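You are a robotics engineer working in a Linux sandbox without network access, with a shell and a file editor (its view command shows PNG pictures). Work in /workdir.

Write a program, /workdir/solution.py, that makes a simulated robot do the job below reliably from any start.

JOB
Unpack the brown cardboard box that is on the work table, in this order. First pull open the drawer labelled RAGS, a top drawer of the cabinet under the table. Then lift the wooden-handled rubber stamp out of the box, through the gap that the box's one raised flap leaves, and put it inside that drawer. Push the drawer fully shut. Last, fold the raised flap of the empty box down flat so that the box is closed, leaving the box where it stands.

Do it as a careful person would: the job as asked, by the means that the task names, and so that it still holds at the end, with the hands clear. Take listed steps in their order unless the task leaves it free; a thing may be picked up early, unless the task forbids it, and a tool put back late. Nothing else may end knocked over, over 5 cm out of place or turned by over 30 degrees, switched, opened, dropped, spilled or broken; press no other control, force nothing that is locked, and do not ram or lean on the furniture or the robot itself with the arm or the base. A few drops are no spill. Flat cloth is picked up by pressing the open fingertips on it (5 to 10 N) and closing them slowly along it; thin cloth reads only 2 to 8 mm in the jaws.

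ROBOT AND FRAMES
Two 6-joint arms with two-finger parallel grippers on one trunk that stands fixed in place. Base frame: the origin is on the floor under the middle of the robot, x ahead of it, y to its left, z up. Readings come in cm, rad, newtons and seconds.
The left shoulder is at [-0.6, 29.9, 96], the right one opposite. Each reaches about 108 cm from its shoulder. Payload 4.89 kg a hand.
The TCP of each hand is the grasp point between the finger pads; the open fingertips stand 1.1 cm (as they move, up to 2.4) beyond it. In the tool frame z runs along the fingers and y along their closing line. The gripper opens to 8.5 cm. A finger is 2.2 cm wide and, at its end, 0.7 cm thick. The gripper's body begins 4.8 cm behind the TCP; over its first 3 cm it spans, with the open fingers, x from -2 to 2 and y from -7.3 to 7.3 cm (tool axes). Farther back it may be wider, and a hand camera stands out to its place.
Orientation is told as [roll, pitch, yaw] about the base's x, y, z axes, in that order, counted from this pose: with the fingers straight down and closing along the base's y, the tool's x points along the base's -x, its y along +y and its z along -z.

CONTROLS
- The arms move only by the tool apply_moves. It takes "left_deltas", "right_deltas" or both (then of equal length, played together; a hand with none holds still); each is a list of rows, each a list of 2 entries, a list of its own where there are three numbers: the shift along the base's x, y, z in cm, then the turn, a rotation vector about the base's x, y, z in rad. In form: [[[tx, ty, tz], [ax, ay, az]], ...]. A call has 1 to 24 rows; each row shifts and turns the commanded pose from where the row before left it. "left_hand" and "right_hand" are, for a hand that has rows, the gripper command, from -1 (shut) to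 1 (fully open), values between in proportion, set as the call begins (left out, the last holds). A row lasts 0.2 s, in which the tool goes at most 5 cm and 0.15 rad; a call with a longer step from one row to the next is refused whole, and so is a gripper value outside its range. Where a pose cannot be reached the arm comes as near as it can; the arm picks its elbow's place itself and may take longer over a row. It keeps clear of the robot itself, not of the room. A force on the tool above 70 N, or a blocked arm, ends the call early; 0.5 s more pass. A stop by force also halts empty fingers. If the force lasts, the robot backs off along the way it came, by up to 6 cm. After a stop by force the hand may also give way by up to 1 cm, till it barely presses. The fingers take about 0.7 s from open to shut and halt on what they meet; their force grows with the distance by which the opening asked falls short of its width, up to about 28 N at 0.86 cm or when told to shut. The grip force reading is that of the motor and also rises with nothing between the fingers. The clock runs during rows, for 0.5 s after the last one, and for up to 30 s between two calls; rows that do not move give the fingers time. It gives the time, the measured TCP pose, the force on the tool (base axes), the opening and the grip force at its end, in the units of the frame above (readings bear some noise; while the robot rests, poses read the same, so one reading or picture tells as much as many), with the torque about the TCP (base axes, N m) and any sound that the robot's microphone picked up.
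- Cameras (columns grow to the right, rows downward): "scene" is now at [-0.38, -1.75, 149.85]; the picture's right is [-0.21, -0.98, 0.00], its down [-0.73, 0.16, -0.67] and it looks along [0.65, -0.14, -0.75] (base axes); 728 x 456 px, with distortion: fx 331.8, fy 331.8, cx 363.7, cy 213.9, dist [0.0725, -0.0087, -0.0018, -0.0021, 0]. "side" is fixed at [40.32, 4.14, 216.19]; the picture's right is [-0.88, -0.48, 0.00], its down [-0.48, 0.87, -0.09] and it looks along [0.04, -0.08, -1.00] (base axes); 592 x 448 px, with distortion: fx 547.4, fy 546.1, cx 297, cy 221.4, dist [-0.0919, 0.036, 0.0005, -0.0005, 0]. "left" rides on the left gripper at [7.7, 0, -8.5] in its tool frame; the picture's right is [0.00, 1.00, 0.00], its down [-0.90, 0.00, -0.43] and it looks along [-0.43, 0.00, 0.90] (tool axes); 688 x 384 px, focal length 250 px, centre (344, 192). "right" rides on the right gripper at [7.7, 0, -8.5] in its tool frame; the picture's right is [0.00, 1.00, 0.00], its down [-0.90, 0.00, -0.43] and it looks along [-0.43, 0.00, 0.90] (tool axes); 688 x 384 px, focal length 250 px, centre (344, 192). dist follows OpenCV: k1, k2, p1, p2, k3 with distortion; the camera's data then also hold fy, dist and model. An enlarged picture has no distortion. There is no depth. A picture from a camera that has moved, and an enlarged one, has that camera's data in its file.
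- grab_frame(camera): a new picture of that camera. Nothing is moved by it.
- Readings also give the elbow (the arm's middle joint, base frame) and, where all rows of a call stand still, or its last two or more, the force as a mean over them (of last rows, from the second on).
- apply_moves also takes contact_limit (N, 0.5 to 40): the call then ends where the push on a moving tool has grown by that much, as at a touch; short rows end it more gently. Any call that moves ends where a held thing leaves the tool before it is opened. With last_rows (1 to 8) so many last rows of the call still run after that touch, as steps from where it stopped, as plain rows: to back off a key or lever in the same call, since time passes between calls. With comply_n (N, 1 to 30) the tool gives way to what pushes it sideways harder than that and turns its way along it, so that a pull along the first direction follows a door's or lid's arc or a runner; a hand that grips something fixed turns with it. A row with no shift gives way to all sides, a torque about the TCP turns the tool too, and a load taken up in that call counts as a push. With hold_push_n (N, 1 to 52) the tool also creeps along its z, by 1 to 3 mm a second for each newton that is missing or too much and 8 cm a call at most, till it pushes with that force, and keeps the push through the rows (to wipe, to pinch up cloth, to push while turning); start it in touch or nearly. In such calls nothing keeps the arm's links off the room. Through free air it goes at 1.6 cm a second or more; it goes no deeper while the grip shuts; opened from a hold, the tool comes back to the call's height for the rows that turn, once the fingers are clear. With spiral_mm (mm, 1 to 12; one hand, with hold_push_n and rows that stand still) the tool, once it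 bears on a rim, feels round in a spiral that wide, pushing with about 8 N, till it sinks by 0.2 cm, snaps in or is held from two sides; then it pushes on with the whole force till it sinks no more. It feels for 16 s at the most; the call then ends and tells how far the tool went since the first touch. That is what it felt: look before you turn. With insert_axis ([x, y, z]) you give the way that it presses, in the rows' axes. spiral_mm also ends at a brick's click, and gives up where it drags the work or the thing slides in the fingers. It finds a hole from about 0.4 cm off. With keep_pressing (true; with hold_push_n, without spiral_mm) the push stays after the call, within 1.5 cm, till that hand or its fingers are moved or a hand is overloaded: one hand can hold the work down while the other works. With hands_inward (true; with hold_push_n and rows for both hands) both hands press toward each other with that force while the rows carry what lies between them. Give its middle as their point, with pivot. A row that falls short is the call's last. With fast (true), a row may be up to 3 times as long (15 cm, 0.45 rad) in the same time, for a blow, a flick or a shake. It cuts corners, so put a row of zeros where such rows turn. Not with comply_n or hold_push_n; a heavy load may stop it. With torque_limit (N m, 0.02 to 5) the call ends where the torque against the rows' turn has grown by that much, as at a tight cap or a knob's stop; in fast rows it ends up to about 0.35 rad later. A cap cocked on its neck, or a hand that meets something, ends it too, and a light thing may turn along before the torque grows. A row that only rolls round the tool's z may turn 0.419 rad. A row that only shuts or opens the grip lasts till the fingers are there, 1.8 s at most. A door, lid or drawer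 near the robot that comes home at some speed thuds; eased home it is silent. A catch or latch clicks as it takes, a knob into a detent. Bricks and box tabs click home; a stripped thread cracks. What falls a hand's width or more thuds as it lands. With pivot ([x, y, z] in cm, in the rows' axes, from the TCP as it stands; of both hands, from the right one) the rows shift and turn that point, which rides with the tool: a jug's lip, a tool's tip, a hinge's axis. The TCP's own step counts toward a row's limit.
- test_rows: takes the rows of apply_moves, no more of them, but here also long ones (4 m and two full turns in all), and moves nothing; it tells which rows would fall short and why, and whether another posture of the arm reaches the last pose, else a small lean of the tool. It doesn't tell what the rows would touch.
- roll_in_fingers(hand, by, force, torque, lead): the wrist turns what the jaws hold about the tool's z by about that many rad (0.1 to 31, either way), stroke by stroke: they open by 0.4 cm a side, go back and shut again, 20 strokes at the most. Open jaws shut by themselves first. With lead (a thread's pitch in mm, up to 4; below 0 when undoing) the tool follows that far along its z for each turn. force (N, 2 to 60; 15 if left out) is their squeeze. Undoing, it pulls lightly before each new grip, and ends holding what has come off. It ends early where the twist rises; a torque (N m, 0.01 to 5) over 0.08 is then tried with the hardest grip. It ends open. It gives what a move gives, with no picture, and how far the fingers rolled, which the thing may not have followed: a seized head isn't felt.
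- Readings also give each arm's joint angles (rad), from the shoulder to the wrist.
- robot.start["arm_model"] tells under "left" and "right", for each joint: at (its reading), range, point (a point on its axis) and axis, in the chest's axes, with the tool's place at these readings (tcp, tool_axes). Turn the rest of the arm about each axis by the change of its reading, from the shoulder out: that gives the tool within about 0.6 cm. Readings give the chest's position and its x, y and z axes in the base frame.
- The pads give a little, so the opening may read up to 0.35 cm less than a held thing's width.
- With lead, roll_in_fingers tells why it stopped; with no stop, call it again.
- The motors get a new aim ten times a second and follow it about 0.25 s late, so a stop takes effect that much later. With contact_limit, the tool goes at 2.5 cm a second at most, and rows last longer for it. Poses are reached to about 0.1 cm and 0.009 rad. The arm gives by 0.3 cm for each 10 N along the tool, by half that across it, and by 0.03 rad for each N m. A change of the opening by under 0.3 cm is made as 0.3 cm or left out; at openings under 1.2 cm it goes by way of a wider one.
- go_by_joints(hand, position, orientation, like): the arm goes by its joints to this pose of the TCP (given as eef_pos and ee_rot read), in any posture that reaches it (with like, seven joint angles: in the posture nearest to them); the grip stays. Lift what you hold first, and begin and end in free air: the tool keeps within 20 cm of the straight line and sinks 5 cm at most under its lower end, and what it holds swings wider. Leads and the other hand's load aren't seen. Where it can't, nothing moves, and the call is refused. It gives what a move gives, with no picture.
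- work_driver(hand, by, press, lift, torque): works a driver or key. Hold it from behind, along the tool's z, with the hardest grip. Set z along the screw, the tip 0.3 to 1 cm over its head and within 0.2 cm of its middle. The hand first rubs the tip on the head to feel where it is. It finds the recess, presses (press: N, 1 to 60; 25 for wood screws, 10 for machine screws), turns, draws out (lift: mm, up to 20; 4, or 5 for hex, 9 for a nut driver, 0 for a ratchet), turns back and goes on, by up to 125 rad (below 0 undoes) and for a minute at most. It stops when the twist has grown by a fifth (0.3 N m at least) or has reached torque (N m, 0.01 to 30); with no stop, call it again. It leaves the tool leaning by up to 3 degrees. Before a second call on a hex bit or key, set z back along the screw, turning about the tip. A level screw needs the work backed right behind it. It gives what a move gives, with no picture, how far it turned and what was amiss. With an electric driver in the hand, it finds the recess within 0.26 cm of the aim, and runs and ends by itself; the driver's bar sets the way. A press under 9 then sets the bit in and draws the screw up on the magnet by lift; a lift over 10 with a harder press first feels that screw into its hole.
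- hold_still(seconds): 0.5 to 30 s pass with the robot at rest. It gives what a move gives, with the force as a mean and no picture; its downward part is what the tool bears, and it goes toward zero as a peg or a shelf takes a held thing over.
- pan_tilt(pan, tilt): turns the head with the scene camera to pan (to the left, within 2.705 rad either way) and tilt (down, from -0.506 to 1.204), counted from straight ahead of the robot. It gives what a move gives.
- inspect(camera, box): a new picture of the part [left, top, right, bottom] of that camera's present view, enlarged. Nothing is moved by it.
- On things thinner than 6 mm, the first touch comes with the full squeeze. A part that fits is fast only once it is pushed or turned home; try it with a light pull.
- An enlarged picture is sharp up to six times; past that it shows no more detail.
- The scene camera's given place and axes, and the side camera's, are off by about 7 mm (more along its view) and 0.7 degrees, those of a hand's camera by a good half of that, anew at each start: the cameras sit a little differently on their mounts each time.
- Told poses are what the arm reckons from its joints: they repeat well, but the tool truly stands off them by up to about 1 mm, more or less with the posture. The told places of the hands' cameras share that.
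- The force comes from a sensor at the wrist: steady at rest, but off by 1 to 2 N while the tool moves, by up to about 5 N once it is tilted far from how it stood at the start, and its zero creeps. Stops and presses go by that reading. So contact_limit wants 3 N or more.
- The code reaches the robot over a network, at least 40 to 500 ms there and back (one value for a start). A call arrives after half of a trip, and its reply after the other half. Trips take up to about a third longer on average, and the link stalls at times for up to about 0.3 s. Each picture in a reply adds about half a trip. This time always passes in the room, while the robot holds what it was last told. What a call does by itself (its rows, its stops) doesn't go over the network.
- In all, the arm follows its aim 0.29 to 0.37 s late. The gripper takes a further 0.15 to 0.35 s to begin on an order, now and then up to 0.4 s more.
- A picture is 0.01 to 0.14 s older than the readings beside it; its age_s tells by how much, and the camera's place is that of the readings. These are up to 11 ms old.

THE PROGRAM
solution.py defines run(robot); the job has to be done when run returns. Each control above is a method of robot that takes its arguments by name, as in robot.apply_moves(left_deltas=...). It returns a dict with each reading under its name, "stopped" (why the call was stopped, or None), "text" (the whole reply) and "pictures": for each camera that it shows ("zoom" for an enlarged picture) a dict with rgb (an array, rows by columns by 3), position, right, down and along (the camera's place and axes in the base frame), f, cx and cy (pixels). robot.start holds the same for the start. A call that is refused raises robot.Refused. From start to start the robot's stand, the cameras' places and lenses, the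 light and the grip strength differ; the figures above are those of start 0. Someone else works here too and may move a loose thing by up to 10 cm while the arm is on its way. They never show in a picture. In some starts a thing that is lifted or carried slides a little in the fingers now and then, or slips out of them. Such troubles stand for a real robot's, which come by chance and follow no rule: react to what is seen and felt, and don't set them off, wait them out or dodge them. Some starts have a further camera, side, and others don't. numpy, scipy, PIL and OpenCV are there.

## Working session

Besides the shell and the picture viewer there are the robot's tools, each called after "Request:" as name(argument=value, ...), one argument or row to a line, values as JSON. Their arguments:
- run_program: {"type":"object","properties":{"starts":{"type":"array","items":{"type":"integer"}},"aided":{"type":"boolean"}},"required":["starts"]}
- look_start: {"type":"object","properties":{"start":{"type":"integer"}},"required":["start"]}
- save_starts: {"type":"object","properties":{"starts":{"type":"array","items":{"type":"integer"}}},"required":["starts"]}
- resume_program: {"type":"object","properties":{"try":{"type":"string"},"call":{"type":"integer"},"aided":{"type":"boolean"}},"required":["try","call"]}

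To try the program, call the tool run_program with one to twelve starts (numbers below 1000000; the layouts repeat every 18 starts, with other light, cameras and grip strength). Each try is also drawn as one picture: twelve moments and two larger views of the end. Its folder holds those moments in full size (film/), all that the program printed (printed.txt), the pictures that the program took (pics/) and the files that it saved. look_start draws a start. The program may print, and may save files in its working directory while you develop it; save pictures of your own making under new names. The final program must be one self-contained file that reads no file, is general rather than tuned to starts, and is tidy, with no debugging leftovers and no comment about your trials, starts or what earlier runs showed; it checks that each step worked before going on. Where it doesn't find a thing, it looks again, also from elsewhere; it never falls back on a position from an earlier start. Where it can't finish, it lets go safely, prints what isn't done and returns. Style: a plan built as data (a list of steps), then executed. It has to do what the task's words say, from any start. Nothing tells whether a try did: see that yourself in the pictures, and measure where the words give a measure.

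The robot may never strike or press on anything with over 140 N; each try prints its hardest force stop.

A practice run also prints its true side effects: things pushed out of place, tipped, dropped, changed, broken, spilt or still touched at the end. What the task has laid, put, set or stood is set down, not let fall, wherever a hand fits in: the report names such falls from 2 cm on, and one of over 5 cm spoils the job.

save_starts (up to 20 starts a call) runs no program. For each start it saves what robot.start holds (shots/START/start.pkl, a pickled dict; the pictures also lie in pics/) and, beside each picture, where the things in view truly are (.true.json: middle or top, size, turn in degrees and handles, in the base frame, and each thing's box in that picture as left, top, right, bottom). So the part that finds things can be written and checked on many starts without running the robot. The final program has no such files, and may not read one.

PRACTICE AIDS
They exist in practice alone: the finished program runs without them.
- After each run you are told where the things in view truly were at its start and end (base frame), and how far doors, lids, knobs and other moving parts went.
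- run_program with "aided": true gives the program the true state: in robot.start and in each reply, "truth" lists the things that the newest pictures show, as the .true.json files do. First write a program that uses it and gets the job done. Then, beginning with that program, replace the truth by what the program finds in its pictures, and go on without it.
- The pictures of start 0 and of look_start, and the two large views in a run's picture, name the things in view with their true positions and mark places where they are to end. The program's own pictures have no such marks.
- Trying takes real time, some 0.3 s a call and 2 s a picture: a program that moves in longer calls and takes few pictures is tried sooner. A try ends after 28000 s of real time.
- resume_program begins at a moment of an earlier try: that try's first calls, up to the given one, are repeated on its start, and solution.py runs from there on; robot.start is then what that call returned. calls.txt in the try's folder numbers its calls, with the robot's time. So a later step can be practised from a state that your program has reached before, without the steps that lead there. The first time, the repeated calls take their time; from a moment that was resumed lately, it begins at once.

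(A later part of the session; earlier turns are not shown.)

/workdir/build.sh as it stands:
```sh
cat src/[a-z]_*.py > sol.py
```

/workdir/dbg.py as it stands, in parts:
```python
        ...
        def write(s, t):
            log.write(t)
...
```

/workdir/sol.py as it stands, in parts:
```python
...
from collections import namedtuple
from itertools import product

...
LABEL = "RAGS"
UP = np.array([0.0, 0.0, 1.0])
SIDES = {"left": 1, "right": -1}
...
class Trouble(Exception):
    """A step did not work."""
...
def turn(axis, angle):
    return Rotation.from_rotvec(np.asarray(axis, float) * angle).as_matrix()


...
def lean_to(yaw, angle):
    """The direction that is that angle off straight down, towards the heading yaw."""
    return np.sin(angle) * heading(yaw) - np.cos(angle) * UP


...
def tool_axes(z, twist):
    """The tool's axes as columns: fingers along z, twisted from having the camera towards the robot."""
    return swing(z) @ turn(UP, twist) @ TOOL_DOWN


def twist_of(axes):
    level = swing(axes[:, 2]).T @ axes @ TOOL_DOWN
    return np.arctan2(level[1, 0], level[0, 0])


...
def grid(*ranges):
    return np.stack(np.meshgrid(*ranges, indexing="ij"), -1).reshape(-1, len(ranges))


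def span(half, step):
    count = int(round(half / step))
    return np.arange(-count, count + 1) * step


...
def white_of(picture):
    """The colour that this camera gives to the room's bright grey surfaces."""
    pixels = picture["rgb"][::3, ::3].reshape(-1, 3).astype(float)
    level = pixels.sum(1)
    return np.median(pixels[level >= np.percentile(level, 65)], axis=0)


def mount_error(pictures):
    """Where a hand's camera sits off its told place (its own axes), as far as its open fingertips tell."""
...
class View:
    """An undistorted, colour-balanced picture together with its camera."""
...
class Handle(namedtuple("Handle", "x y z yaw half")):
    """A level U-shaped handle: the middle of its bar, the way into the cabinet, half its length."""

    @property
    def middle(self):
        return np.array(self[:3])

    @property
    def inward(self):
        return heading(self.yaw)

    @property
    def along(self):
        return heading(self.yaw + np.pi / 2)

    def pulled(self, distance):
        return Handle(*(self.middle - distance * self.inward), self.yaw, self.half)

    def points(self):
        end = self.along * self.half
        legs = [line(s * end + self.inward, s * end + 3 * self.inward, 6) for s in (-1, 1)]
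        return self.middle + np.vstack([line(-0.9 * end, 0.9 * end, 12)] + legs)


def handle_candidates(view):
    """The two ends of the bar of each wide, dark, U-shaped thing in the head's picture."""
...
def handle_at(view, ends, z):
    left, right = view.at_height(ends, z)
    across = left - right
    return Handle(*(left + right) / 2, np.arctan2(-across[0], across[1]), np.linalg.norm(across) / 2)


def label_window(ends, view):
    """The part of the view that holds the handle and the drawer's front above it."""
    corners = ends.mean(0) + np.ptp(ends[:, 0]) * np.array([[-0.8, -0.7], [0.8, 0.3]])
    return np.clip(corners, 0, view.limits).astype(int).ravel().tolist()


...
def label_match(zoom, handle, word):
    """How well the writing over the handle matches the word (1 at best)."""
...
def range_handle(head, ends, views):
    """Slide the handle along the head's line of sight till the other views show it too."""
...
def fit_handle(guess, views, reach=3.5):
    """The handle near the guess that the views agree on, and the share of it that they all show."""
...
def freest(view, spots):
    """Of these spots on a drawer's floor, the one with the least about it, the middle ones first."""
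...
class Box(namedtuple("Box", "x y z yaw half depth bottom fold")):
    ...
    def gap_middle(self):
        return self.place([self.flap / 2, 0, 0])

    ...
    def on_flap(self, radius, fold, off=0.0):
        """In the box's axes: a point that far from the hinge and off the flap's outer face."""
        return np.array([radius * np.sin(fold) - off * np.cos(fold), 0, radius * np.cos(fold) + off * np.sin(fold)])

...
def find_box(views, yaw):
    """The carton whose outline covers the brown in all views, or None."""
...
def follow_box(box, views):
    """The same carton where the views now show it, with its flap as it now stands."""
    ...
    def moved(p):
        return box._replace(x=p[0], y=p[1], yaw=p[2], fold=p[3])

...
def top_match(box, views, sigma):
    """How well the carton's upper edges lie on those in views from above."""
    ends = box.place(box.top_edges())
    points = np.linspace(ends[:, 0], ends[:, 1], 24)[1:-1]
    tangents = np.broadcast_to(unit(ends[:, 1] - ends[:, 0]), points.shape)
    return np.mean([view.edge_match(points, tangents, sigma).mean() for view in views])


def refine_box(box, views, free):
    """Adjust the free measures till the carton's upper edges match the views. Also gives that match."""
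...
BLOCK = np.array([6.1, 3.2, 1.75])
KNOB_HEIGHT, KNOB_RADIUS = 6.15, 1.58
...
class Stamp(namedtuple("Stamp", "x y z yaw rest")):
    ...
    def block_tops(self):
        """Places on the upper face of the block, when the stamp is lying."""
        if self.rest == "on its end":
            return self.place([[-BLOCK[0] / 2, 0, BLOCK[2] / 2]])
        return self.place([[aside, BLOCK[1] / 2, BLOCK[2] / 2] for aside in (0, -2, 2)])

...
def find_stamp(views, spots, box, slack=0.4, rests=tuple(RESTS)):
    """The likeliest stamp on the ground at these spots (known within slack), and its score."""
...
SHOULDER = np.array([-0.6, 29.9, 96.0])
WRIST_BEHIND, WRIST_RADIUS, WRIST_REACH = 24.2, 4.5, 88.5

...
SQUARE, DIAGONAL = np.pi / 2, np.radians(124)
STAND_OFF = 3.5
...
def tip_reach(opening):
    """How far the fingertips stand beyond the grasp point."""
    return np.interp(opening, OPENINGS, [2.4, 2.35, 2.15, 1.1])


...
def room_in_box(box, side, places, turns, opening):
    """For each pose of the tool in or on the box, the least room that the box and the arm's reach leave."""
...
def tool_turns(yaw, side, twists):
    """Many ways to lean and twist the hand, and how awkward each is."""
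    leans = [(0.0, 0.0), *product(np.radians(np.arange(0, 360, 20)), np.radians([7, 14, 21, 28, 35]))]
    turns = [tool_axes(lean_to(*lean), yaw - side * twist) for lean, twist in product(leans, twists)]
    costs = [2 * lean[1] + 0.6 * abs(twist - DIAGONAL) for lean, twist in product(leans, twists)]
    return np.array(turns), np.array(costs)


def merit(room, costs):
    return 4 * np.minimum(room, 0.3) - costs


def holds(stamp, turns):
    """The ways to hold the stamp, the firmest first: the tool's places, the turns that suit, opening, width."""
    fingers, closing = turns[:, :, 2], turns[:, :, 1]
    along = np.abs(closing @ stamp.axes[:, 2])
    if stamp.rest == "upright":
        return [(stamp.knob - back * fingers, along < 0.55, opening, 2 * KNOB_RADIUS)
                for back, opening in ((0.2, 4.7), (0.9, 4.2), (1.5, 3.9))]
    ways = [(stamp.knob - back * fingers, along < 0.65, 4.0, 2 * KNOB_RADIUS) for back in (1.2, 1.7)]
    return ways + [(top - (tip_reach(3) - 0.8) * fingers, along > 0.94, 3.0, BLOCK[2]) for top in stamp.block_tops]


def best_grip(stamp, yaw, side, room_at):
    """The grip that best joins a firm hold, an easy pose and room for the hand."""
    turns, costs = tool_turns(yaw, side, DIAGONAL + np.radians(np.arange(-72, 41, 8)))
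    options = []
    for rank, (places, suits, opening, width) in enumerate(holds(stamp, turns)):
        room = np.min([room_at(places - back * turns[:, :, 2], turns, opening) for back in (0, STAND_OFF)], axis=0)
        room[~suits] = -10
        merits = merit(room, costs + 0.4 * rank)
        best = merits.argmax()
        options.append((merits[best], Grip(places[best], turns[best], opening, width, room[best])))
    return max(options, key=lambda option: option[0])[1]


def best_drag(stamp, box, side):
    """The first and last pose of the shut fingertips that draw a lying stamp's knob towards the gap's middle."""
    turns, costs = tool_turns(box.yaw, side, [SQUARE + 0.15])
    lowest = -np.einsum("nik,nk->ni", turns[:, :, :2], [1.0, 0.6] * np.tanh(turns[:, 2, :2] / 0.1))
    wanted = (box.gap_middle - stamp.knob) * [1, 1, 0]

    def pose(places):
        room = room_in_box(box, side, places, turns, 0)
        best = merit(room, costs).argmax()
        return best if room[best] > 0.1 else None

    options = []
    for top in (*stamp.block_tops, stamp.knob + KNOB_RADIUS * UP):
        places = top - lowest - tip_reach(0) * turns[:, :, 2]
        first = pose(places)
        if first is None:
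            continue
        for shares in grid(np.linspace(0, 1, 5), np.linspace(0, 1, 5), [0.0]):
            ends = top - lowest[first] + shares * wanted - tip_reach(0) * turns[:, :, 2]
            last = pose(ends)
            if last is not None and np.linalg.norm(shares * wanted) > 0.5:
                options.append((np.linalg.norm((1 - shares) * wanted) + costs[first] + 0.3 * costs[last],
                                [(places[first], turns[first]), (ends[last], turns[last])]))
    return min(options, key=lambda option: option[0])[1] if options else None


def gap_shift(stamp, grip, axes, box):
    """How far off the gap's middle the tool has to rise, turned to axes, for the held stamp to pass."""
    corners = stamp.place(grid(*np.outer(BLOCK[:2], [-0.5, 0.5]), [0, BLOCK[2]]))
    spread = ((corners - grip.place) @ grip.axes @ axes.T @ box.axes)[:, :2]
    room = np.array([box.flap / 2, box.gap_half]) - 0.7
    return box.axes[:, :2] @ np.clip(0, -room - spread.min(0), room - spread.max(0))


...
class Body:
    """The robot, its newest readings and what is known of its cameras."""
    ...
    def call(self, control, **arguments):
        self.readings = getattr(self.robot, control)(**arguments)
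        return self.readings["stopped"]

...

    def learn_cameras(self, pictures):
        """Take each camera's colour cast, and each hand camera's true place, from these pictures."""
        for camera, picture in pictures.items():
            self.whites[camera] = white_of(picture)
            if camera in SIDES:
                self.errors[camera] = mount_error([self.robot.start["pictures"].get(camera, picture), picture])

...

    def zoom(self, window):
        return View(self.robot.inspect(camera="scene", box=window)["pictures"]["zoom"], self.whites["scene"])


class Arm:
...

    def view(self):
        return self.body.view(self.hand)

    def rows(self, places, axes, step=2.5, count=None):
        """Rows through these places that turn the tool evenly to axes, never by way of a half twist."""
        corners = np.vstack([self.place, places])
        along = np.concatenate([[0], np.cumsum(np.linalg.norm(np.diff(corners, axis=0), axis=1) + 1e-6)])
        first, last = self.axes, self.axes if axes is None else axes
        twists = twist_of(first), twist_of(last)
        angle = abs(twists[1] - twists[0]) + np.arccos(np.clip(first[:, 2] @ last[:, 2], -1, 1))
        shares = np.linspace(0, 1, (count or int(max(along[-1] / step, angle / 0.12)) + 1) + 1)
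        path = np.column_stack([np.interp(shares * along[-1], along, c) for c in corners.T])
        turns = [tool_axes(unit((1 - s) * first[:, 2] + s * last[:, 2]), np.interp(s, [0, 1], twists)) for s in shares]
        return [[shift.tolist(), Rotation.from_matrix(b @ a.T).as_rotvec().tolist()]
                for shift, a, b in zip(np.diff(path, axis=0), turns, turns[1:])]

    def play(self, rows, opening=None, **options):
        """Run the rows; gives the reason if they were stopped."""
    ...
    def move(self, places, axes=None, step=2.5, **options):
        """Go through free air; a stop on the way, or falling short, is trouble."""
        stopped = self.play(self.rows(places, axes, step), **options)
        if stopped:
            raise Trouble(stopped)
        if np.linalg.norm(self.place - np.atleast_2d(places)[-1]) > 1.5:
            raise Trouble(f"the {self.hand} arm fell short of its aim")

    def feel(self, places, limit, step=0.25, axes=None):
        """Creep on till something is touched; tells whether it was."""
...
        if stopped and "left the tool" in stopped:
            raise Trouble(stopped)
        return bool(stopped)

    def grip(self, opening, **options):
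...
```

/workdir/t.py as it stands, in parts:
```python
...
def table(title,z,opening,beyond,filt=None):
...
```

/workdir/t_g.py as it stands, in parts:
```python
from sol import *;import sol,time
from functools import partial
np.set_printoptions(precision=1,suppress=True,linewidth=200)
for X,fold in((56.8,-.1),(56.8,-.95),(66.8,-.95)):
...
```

```bash
cd /workdir && python3 - <<'E'
p='/workdir/src/e_grasp.py';s=open(p).read()
s=s.replace("24.2, 4.5, 88.5","24.2, 4.2, 88.5")
i=s.index("def holds");j=s.index("def best_grip")
s=s[:i]+'''def holds(stamp, turns):
    """The ways to hold the stamp, the firmest first: the tool's places, the turns that suit, opening, width."""
    across, closing, fingers = np.moveaxis(turns, 2, 0)
    along = np.abs(closing @ stamp.axes[:, 2])

    def by_knob(back, aside, opening):
        return stamp.knob - back * fingers + aside * across, along < 0.6, opening, 2 * KNOB_RADIUS

    if stamp.rest == "upright":
        return [by_knob(0.2, 0, 4.7), by_knob(0.9, 0, 4.2), *(by_knob(1.5, aside, 3.9) for aside in (0, -0.7, 0.7))]
    return [by_knob(1.2, 0, 4.0), by_knob(1.7, 0, 4.0),
            *((top - (tip_reach(3) - 0.8) * fingers, along > 0.94, 3.0, BLOCK[2]) for top in stamp.block_tops)]


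'''+s[j:]
i=s.index("def best_drag");j=s.index("def gap_shift")
s=s[:i]+'''def best_drag(stamp, box, side):
    """The first and last pose of the shut fingertips that draw a lying stamp to where it can be taken, or None."""
    part = stamp.block_tops[0] if abs(stamp.axes[:, 2] @ box.axes[:, 0]) > 0.7 else stamp.knob
    wanted = (box.gap_middle - part) * [1, 1, 0]
    shifts = [shift for shift in wanted * grid(*[np.linspace(0, 1, 4)] * 2, [0.0]) if np.linalg.norm(shift) > 0.5]
    options = []
    for twist, top in product((SQUARE, -SQUARE), (*stamp.block_tops, stamp.knob + KNOB_RADIUS * UP)):
        turns, costs = tool_turns(box.yaw, side, [twist])
        costs -= costs.min()

        def pose(tips):
            places = tips - tip_reach(0) * turns[:, :, 2]
            room = room_in_box(box, side, places, turns, 0)
            best = merit(room, costs).argmax()
            return (places[best], turns[best], costs[best]) if room[best] > 0 else None

        # A leaning fingertip touches with its lower edge, so that edge is aimed at the stamp.
        first = pose(top + np.einsum("nik,nk->ni", turns[:, :, :2], [1.0, 0.6] * np.tanh(turns[:, 2, :2] / 0.1)))
        for shift in shifts if first else []:
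            last = pose(first[0] + tip_reach(0) * first[1][:, 2] + shift)
            if last:
                options.append((np.linalg.norm(wanted - shift) + first[2] + 0.3 * last[2], (first[:2], last[:2])))
    return min(options, key=lambda option: option[0])[1] if options else None


'''+s[j:]
open(p,'w').write(s)

p='/workdir/src/f_robot.py';s=open(p).read()
s=s.replace('''        stopped = self.play(self.rows(places, axes, step), contact_limit=limit)
        if stopped and "left the tool" in stopped:
            raise Trouble(stopped)
        return bool(stopped)
''','''        return bool(self.play(self.rows(places, axes, step), contact_limit=limit))
''')
s=s.replace('''    def view(self):
        return self.body.view(self.hand)''','''    @property
    def holding(self):
        return self.opening > 0.6 and self.body.readings[self.hand + "_gripper_force"] > 5

    def view(self):
        return self.body.view(self.hand)''')
open(p,'w').write(s.rstrip('\n')+'\n\n\n')
E
cat > src/g_steps.py <<'E'
# ---------------------------------------------------------------- getting about

CRUISE_LEAN = np.radians(20)

# Where to look from, try by try: the head's pan and tilt, and the place of the left hand.
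OUTLOOKS = [(0.0, 0.8, [30, 29, 130]), (0.0, 0.95, [36, 33, 126]),
            (-0.5, 0.85, [30, 29, 130]), (0.5, 0.85, [30, 29, 130])]


class Job:
    """What has been found and done so far."""

    def __init__(self, robot):
        self.body = Body(robot)
        self.arms = [Arm(self.body, hand) for hand in SIDES]
        self.arm = None          # the arm that does the work
        self.handle = None       # the handle of the shut drawer
        self.home = None         # the tool's place when it holds that handle
        self.drawn = 0.0         # how far the drawer is out
        self.spot = None         # the place on the drawer's floor for the stamp
        self.box = None
        self.stamp = None
        self.grip = None

    def axes(self, twist, lean=0.0):
        """The tool's axes with the fingers down or leaning ahead, and the camera twisted to the outer side."""
        return tool_axes(lean_to(self.handle.yaw, lean), self.handle.yaw - self.arm.side * twist)

    def in_front(self, point):
        """Whether the point is on the robot's side of the table's edge."""
        return (point - self.handle.middle) @ self.handle.inward < 3.0

    def in_box(self, point):
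        return not self.in_front(point) and point[2] < self.box.z


def level_with(point, z):
    return np.array([point[0], point[1], z])


def straightened(axes):
    return tool_axes(-UP, twist_of(axes))


def fly(job, goal, twist):
    """Rise till the hand, and the stamp in it, pass over the raised flap, and go till over the goal."""
    arm, box = job.arm, job.box
    height = box.z + box.flap + 9.5
    if job.in_box(arm.place):
        arm.feel(arm.place - 2 * arm.axes[:, 2], 8, step=0.5)
        arm.feel(box.gap_middle + 3 * UP, 8, step=0.5, axes=straightened(arm.axes))
    if arm.place[2] < height - 3:
        arm.move(level_with(arm.place - job.handle.inward, height),
                 tool_axes(lean_to(job.handle.yaw, CRUISE_LEAN), twist_of(arm.axes)))
    arm.move(level_with(goal, height), job.axes(twist, CRUISE_LEAN))


def go_before_table(job, goal, axes, **options):
    """Go to a place in front of the table, over the raised flap and the open drawer."""
    arm, clear = job.arm, job.handle.z + 22
    if not job.in_front(arm.place):
        fly(job, goal, SQUARE)
    arm.move([level_with(point, max(point[2], clear)) for point in (arm.place, goal)], axes, **options)
    if goal[2] < clear:
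        arm.move(goal)


def stand_back(job, pan, place):
    """Take both hands up beside the head's view, open and looking at the table."""
    arguments = {}
    for arm in job.arms:
        yaw = pan - 0.5 * arm.side
        rows = arm.rows(np.multiply(place, [1, arm.side, 1]), tool_axes(lean_to(yaw, 0.55), yaw), count=22)
        arguments.update({arm.hand + "_deltas": rows, arm.hand + "_hand": 1.0})
    stopped = job.body.call("apply_moves", **arguments)
    if stopped:
        raise Trouble(stopped)


def put_down(job):
    """Lower the held stamp till a second touch shows that it stands on something, and let go."""
    arm, before = job.arm, np.inf
    while before - arm.place[2] > 0.3:
        before = arm.place[2]
        touched = arm.feel(level_with(arm.place, job.spot[2] - 1), 3.5)
        if not arm.holding:
            raise Trouble("the stamp has slipped out of the fingers")
        if not touched:
            raise Trouble("nothing was felt under the stamp")
    arm.grip(arm.opening + (0.8 if job.in_box(arm.place) else 2.2))


def survey(job, attempt):
    """Find the labelled drawer and the box from afar, and choose the arm."""
    body = job.body
    pan, tilt, place = OUTLOOKS[attempt]
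    stand_back(job, pan, place)
    body.call("pan_tilt", pan=pan, tilt=tilt)
    head, *hands = body.first_views()
    for ends in sorted(handle_candidates(head), key=lambda ends: ends[:, 1].mean()):
        guess = handle_at(head, ends, head.place[2] - 70)
        if label_match(body.zoom(label_window(ends, head)), guess, LABEL) > 0.5:
            break
    else:
        raise Trouble(f"no drawer labelled {LABEL} is in sight")
    job.handle = range_handle(head, ends, hands)
    job.box = find_box([head, *hands], job.handle.yaw)
    if job.box is None:
        raise Trouble("no cardboard box is in sight")
    job.arm = max(job.arms, key=lambda arm: arm.side * job.box.gap_middle[1])


def withdraw(job, attempt):
    stand_back(job, 0.0, OUTLOOKS[0][2])


# ---------------------------------------------------------------- working the drawer

HANDLE_LEAN = np.radians(42)
HANDLE_OPENING = 4.2
PULL = 22.0


def sight_handle(job, guess, stations):
    """Measure the handle in close views, taken at these leans and distances."""
    views = []
    for lean, back in stations:
        place, axes = guess.middle - back * lean_to(guess.yaw, lean), job.axes(SQUARE, min(lean, HANDLE_LEAN))
        if views:
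            job.arm.move(place, axes)
        else:
            go_before_table(job, place, axes, opening=HANDLE_OPENING)
        views.append(job.arm.view())
    handle, share = fit_handle(guess, views)
    if share < 0.7:
        raise Trouble("the handle does not show where it should be")
    return handle


def find_drawer_again(job):
    """Measure from above how far the drawer is out."""
    handle = sight_handle(job, job.handle.pulled(job.drawn), [(0.2, 26), (0.55, 22)])
    job.drawn = (job.handle.middle - handle.middle) @ job.handle.inward


def take_handle(job, place):
    arm, axes = job.arm, job.axes(SQUARE, HANDLE_LEAN)
    if np.linalg.norm(arm.place - place) > 20:
        go_before_table(job, place - 5 * axes[:, 2], axes, opening=HANDLE_OPENING)
    else:
        arm.move(place - 5 * axes[:, 2], axes)
    arm.feel(place, 8, step=0.5)
    arm.grip(0, comply_n=3)
    if not arm.holding or arm.opening > 3:
        let_go_of_handle(job)
        raise Trouble("the fingers missed the handle")


def let_go_of_handle(job):
    job.arm.grip(HANDLE_OPENING)
    job.arm.move(job.arm.place - 4 * job.arm.axes[:, 2])


def open_drawer(job, attempt):
    arm = job.arm
    if job.home is None:
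        job.handle = sight_handle(job, job.handle, [(0.55 - 0.1 * attempt, 24), (1.1, 17 + attempt)])
        take_handle(job, job.handle.middle + 0.55 * UP)
        job.home = arm.place
    else:
        find_drawer_again(job)
        take_handle(job, job.home - job.drawn * job.handle.inward)
    arm.play(arm.rows(job.home - PULL * job.handle.inward, step=1.5), comply_n=6)
    held, way = arm.holding, job.home - arm.place
    job.drawn = np.linalg.norm(way)
    let_go_of_handle(job)
    if not held or job.drawn < PULL - 4:
        raise Trouble("the drawer did not come out far enough")
    job.handle = job.handle._replace(yaw=np.arctan2(way[1], way[0]))


def choose_spot(job, attempt):
    """Pick a free place on the drawer's floor, as near its front as the hand fits."""
    handle = job.handle
    middle = handle.pulled(job.drawn - 14).middle - 6 * UP
    go_before_table(job, middle + 36 * UP + 5 * job.arm.side * handle.along, job.axes(SQUARE))
    job.spot = freest(job.arm.view(), middle + np.outer(span(0.6 * handle.half, 0.5), handle.along))


def shut_drawer(job, attempt):
    """Ease the drawer home by its handle, till it stops where it was first taken."""
    arm, inward = job.arm, job.handle.inward
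    if attempt:
        find_drawer_again(job)
    take_handle(job, job.home - job.drawn * inward)
    arm.play(arm.rows(job.home - 1.5 * inward, step=1.5), comply_n=6)
    home = arm.feel(job.home + 1.5 * inward, 10) and arm.holding
    job.drawn = (job.home - arm.place) @ inward
    let_go_of_handle(job)
    if not home or job.drawn > 0.4:
        raise Trouble("the drawer did not go fully home")


# ---------------------------------------------------------------- working the box

WIDE_FOLD = -0.8


def look_at_box(job, attempt, free=("x", "y", "yaw", "fold")):
    """Measure the box in two views from above, and once more if it has been moved. Gives the views."""
    arm = job.arm
    for _ in range(3):
        before, views = job.box, []
        for ahead, aside in ((-5 + attempt, 6), (0, -4)):
            fly(job, before.gap_middle + before.axes @ [ahead, arm.side * aside, 0], SQUARE)
            views.append(arm.view())
        box, fit = max((refine_box(guess, views, free) for guess in (before, follow_box(before, views))),
                       key=lambda fit: fit[1])
        print("box", np.round(box, 2).tolist(), round(fit, 2))
        if fit < 0.22:
            raise Trouble("the box does not show clearly")
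        job.box = box
        if np.linalg.norm(box.gap_middle - before.gap_middle) < 4:
            break
    return views


def bend_flap_back(job):
    """Push the raised flap outward with the shut fingertips, so that the hand can lean and go deeper."""
    arm, box = job.arm, job.box
    arm.move(box.gap_middle + box.flap * UP, job.axes(0), opening=0)
    tips = [box.place(box.on_flap(box.flap - 1.7, fold, -1.4)) for fold in np.linspace(box.fold, WIDE_FOLD, 6)]
    arm.move(np.array(tips) + tip_reach(0) * UP, step=0.7)
    arm.move(box.gap_middle + box.flap * UP)
    job.box = box._replace(fold=WIDE_FOLD)


def fold_flap(job, attempt):
    """Push the flap over along its arc with the shut fingertips, and press it flat."""
    look_at_box(job, attempt)
    arm, box = job.arm, job.box

    def tip_at(fold, off):
        lean = np.interp(fold, [-1.0, -0.1, 0.2, 0.5, 0.9, 1.2, 1.5], np.radians([75, 50, 50, 45, 35, 20, 10]))
        axes = tool_axes(lean_to(box.yaw, lean), box.yaw)
        return box.place(box.on_flap(0.75 * box.flap, fold, off)) - tip_reach(0) * axes[:, 2], axes

    near, axes = tip_at(box.fold, 2.5)
    fly(job, near - 6 * axes[:, 2], SQUARE)
    arm.move(near - 6 * axes[:, 2], axes, opening=0)
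    for fold in np.linspace(box.fold, 1.48, int(max(1.48 - box.fold, 0) / 0.35) + 2):
        arm.move(*tip_at(fold, 1), step=1)
    touched = arm.feel(tip_at(np.pi / 2, -1)[0], 4, step=0.2)
    over_lid = arm.place[2] - tip_reach(0) - box.z
    arm.move(arm.place + 10 * UP)
    job.box = box._replace(fold=np.pi / 2)
    print("flap left up", touched, over_lid)
    if not touched or over_lid > 1.2:
        raise Trouble("the flap did not go down flat")


def see_box_closed(job, attempt):
    views = look_at_box(job, attempt)
    job.box = max((job.box._replace(fold=fold) for fold in np.arange(-1.0, 1.6, 0.05)),
                  key=lambda box: top_match(box, views, 1.5))
    if job.box.fold < 1.4:
        raise Trouble("the flap has come up again")


# ---------------------------------------------------------------- moving the stamp

def views_from(job, places, axes, **options):
    views = []
    for place in places:
        job.arm.move(place, axes, **options)
        views.append(job.arm.view())
    return views


def search_box(job, above, places, twist):
    views = above[-1:] + views_from(job, job.box.gap_middle + places @ job.box.axes.T, job.axes(twist), opening=4.7)
    box = job.box
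    spots = box.place(grid(np.arange(1.5, box.flap + 8, 0.35), span(box.gap_half + 8, 0.35), [0.5 - box.height]))
    return find_stamp(views, spots, box, slack=1.6 if job.stamp is None else 0.4)


def search_gap(job, above):
    return search_box(job, above, np.array([[0, 0, 10.3], [0, 0, 3.3]]), DIAGONAL)


def search_under_lid(job, above):
    return search_box(job, above, np.array([[5, -3, 4], [5, 3, 4]]), 0.0)


def search_lid(job, above):
    box = job.box
    return find_stamp(above, box.place(grid(np.arange(0, box.depth, 0.35), span(box.half, 0.35), [0.0])), None)


def search_drawer(job, above):
    side, along = job.arm.side, job.handle.along
    go_before_table(job, job.spot + 28 * UP, job.axes(SQUARE))
    views = views_from(job, [job.spot + 28 * UP + aside * side * along for aside in (-6, 4, 14)], job.axes(SQUARE))
    spots = job.spot + grid(span(9, 0.35), span(2 * job.handle.half, 0.35), [0.0]) @ turn(UP, job.handle.yaw).T
    return find_stamp(views, spots, None, slack=0.8)


# Where to look for the stamp, try by try; the last two are for one that has slipped on its way.
SEARCHES = [search_gap, search_under_lid, search_lid, search_drawer]


def look_for_stamp(job, attempt):
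    if job.arm.holding:
        put_down(job)
    first_sight = job.stamp is None
    above = look_at_box(job, attempt, ("x", "y", "yaw", "fold") + ("z", "half", "depth") * first_sight)
    stamp, fit = SEARCHES[attempt % 2 if first_sight else attempt](job, above)
    print("stamp", np.round(stamp[:4], 2).tolist(), stamp.rest, round(fit, 2))
    if fit < 0.3:
        raise Trouble("the stamp is not in sight")
    if first_sight:
        job.box = job.box._replace(bottom=stamp.ground - 0.4)
    job.stamp = stamp


def draw_stamp_nearer(job):
    """Press lightly on the lying stamp with the shut fingertips, and slide it towards the gap's middle."""
    arm, box = job.arm, job.box
    drag = best_drag(job.stamp, box, arm.side) if job.stamp.rest != "upright" else None
    if drag is None:
        raise Trouble("the stamp is out of the hand's reach")
    (start, first), (end, last) = drag
    print("drag", np.round([start, first[:, 2], end, last[:, 2]], 2).tolist(), round(twist_of(first), 2))
    arm.move(box.gap_middle + 5 * UP, straightened(first), opening=0)
    arm.move(start - STAND_OFF * first[:, 2], first, step=0.8)
    if arm.feel(start + 0.8 * first[:, 2], 3.5):
        arm.play(arm.rows(arm.place + end - start, last, step=0.4), hold_push_n=3)


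def plan_grip(job, attempt):
    """Choose the grip. Where the hand does not fit, make room and have the stamp looked at again."""
    box, stamp, side = job.box, job.stamp, job.arm.side
    in_drawer = job.in_front(stamp.knob)
    room_at = partial(room_in_drawer, job.handle, job.drawn) if in_drawer else partial(room_in_box, box, side)
    job.grip = best_grip(stamp, box.yaw, side, room_at)
    g = job.grip; print("grip", np.round([g.place, g.axes[:, 2]], 2).tolist(), round(twist_of(g.axes), 2), g.opening, round(g.room, 2))
    if job.grip.room < 0.1 and not in_drawer and box.fold > WIDE_FOLD + 0.25:
        bend_flap_back(job)
        raise Trouble("the flap was in the way")
    if job.grip.room < -0.15:
        if job.in_box(stamp.knob):
            draw_stamp_nearer(job)
        raise Trouble("the hand had no room")


def lift_stamp(job, attempt):
    arm, box, grip = job.arm, job.box, job.grip
    stand_off = grip.place - STAND_OFF * grip.axes[:, 2]
    if job.in_box(job.stamp.knob):
        entry, axes = box.gap_middle + 3.3 * UP, job.axes(SQUARE)
        mouth = box.gap_middle + gap_shift(job.stamp, grip, axes, box)
        way_out = [(grip.place - grip.axes[:, 2], grip.axes), (mouth - 2 * UP, axes), (mouth + 8.5 * UP, axes)]
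    else:
        entry = stand_off + 10 * UP
        way_out = [(stand_off, grip.axes), (entry, straightened(grip.axes))]
    arm.move(entry, straightened(grip.axes), opening=grip.opening)
    arm.move(stand_off, grip.axes, step=0.8)
    arm.feel(grip.place, 4, step=0.35)
    if np.linalg.norm(arm.place - grip.place) > 1.0:
        raise Trouble("the hand met something on its way to the stamp")
    arm.grip(0)
    if not arm.holding or abs(arm.opening - grip.width) > 0.6:
        arm.grip(grip.opening)
        raise Trouble("the fingers missed the stamp")
    for place, axes in way_out:
        caught = arm.feel(place, 8, step=0.5, axes=axes)
        if not arm.holding:
            raise Trouble("the stamp has slipped out of the fingers")
        if caught:
            raise Trouble("the stamp has caught on something")


def set_stamp_down(job, attempt):
    arm = job.arm
    go_before_table(job, job.spot + 11 * UP, job.axes(DIAGONAL))
    put_down(job)
    job.spot = level_with(arm.place, min(job.spot[2], arm.place[2] - 2))
    arm.move(arm.place + 14 * UP)


def see_stamp_in_drawer(job, attempt):
    along = job.arm.side * job.handle.along
    views = views_from(job, [job.spot + (22 + 3 * attempt) * UP + aside * along for aside in (-4, 5)], job.axes(SQUARE))
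    spots = job.spot + grid(*[span(4 + 3 * attempt, 0.35)] * 2, [0.0])
    stamp, fit = find_stamp(views, spots, None, slack=2.4)
    print("placed", np.round(stamp[:4], 2).tolist(), stamp.rest, round(fit, 2))
    if fit < 0.3:
        raise Trouble("the stamp does not show in the drawer")


E
cat > src/h_plan.py <<'E'
# ---------------------------------------------------------------- the plan

# A step may fail so many times in a row; after a failure the plan goes on from again_from.
Step = namedtuple("Step", "goal action tries again_from", defaults=[None])

PLAN = [
    Step("find the drawer and the box", survey, len(OUTLOOKS)),
    Step("pull the drawer open", open_drawer, 3),
    Step("find room in the drawer", choose_spot, 2),
    Step("find the stamp", look_for_stamp, len(SEARCHES)),
    Step("get at the stamp", plan_grip, 6, look_for_stamp),
    Step("lift the stamp out of the box", lift_stamp, 6, look_for_stamp),
    Step("set the stamp down in the drawer", set_stamp_down, 4, look_for_stamp),
    Step("see that the stamp is in the drawer", see_stamp_in_drawer, 3),
    Step("push the drawer shut", shut_drawer, 3),
    Step("fold the flap down", fold_flap, 3),
    Step("see that the box is closed", see_box_closed, 3, fold_flap),
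    Step("take the hands clear", withdraw, 2),
]


def execute(plan, job, setbacks):
    """Do the steps in their order, again where they fail. Gives the steps that are not done."""
    actions = [step.action for step in plan]
    failures = [0] * len(plan)
    index = 0
    while index < len(plan):
        step = plan[index]
        try:
            step.action(job, failures[index])
        except setbacks as trouble:
            print(f"Trouble trying to {step.goal}: {trouble}")
            failures[index] += 1
            if failures[index] == step.tries:
                break
            index = actions.index(step.again_from or step.action)
        else:
            failures[index] = 0
            index += 1
    return plan[index:]


def let_go(job, attempt):
    """Free the working hand of whatever it holds, and lift it clear."""
    arm = job.arm
    if arm is None:
        return
    if arm.holding and arm.opening < 1.55:
        let_go_of_handle(job)
    elif arm.holding:
        put_down(job)
    fly(job, arm.place, SQUARE)


RETREAT = [
    Step("let go safely", let_go, 2),
    Step("take the hands clear", withdraw, 2),
]


def run(robot):
    job, setbacks = Job(robot), (Trouble, robot.Refused)
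    undone = execute(PLAN, job, setbacks)
    if undone:
        execute(RETREAT, job, setbacks)
        print("Not done:", "; ".join(step.goal for step in undone))
    else:
        print("The job is done.")
E
python3 - <<'E'
p='/workdir/src/f_robot.py';s=open(p).read()
i=s.index("    def learn_cameras");j=s.index("    def zoom")
s=s[:i]+'''    def first_views(self):
        """Views from the head and both open hands, which also give the cameras' colour casts and mounts."""
        pictures = {camera: self.picture(camera) for camera in ("scene", *SIDES)}
        for camera, picture in pictures.items():
            self.whites[camera] = white_of(picture)
            if camera in SIDES:
                self.errors[camera] = mount_error([self.robot.start["pictures"].get(camera, picture), picture])
        return [self.view(camera, picture) for camera, picture in pictures.items()]

    def view(self, camera, picture=None):
        return View(picture or self.picture(camera), self.whites[camera], self.errors.get(camera))

'''+s[j:]
s=s.replace("def rows(self, places, axes, step=2.5","def rows(self, places, axes=None, step=2.5")
open(p,'w').write(s)
p='/workdir/src/a_head.py';s=open(p).read()
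s=s.replace("from itertools","from functools import partial\nfrom itertools")
open(p,'w').write(s)
E
cat > stage3.py <<'E'


import os
MODE = 'tip'
def upset(job, attempt):
    """practice only: put the stamp out of place"""
    arm, box = job.arm, job.box
    rng = np.random.default_rng(int(abs(job.box.x * 1e4)))
    plan_grip(job, 0); lift_stamp(job, 0)
    arm.move(box.gap_middle + rng.uniform(0, 1.5) * UP)
    if MODE == 'tip':
        ang = rng.choice([-1, 1]) * np.pi / 2 + rng.normal(0, .35)
        arm.move(box.gap_middle + [rng.normal(0, .5), rng.normal(0, .5), -1.5], tool_axes(-UP, twist_of(job.grip.axes)), step=.7)
        arm.move(arm.place, tool_axes(-UP, twist_of(job.grip.axes) + rng.uniform(-.5, .5)), step=.7)
        arm.move(arm.place + [0, 0, 2], tool_axes(lean_to(ang, .62), twist_of(arm.axes)), step=.7)
    arm.grip(4.0)
    job.body.call("hold_still", seconds=1)
PLAN.insert(4, Step("upset", upset, 1))
PLAN.insert(5, Step("find the stamp (2)", lambda job, attempt: look_for_stamp(job, attempt), 4))
E
sh build.sh; python3 -c "import sol"; cat sol.py dbg.py > solution.py
```

```text
(no output)
```

```bash
cd /workdir && ls && wc -l src/*.py && cat build.sh && cat dbg.py && cat stage3.py
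```

```text
base.py
build.sh
collect1.py
collect2.py
d2.py
data.py
dbg.py
geo.py
good_013.py
ik.py
mont.py
pics
runs
shots
show.py
sol.py
solution.py
src
stage1.py
stage2.py
stage3.py
start0
summ.py
t.py
t_b.py
t_b2.py
t_cal.py
t_d.py
t_g.py
t_h.py
t_rect.py
t_s.py
  223 src/a_head.py
  121 src/b_drawer.py
  142 src/c_box.py
  116 src/d_stamp.py
  132 src/e_grasp.py
   96 src/f_robot.py
  400 src/g_steps.py
   68 src/h_plan.py
 1298 total
cat src/[a-z]_*.py > sol.py


_run = run
TRUTH = {}
def run(robot):
    import sys, pickle, time
    out = sys.stdout
    log = open('log.txt', 'w', buffering=1)
    class Tee:
        def write(s, t):
            log.write(t)
            if t.startswith(('Trouble', 'Not done', 'The job', '#')): out.write(t[:230] + '\n')
        def flush(s): pass
    pics = []
    class Proxy:
        start = robot.start
        Refused = robot.Refused
        def __getattr__(s, name):
            def call(**kw):
                r = getattr(robot, name)(**kw)
                for t in r.get('truth') or []:
                    if t['name'] in ('rubber stamp', 'cardboard box front flap') and r.get('pictures'):
                        if TRUTH.get(t['name'], {}).get('centre') != t['centre']: log.write('   TRUE ' + t['name'][-5:] + str({k: t[k] for k in ('centre', 'yaw', 'tilt', 'handles', 'pivot') if k in t}) + '\n')
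                        TRUTH[t['name']] = {k: v for k, v in t.items()}
                if r.get('pictures'):
                    who = [f.function for f in __import__('inspect').stack() if f.function in [st.action.__name__ for st in PLAN]]
                    for c, p in r['pictures'].items(): pics.append((who[-1] if who else '', c, p, dict(TRUTH)))
                    log.write(f'   pic {len(pics)-1} {name} {kw}\n')
                elif name == 'test_rows':
                    log.write(f'   test {r["text"]}\n')
                else:
                    hs = [h for h in SIDES if h + '_deltas' in kw] or ['right']
                    h = hs[-1]
                    log.write(f"  t={r['clock']} {name[:5]} {h[0]} n={len(kw.get(h+'_deltas', []))} { {k: round(v,2) for k, v in kw.items() if 'deltas' not in k} } at {r[h+'_eef_pos']} {r[h+'_ee_rot']} F {r[h+'_wrist_force']} op {r[h+'_opening']} {(r['stopped'] or '')[:90]}\n")
                return r
            return call
    sys.stdout = Tee()
    try:
        _run(Proxy())
    finally:
        sys.stdout = out
        pickle.dump(pics, open('pics.pkl', 'wb'))


import os
MODE = 'tip'
def upset(job, attempt):
    """practice only: put the stamp out of place"""
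    arm, box = job.arm, job.box
    rng = np.random.default_rng(int(abs(job.box.x * 1e4)))
    plan_grip(job, 0); lift_stamp(job, 0)
    arm.move(box.gap_middle + rng.uniform(0, 1.5) * UP)
    if MODE == 'tip':
        ang = rng.choice([-1, 1]) * np.pi / 2 + rng.normal(0, .35)
        arm.move(box.gap_middle + [rng.normal(0, .5), rng.normal(0, .5), -1.5], tool_axes(-UP, twist_of(job.grip.axes)), step=.7)
        arm.move(arm.place, tool_axes(-UP, twist_of(job.grip.axes) + rng.uniform(-.5, .5)), step=.7)
        arm.move(arm.place + [0, 0, 2], tool_axes(lean_to(ang, .62), twist_of(arm.axes)), step=.7)
    arm.grip(4.0)
    job.body.call("hold_still", seconds=1)
PLAN.insert(4, Step("upset", upset, 1))
PLAN.insert(5, Step("find the stamp (2)", lambda job, attempt: look_for_stamp(job, attempt), 4))
```

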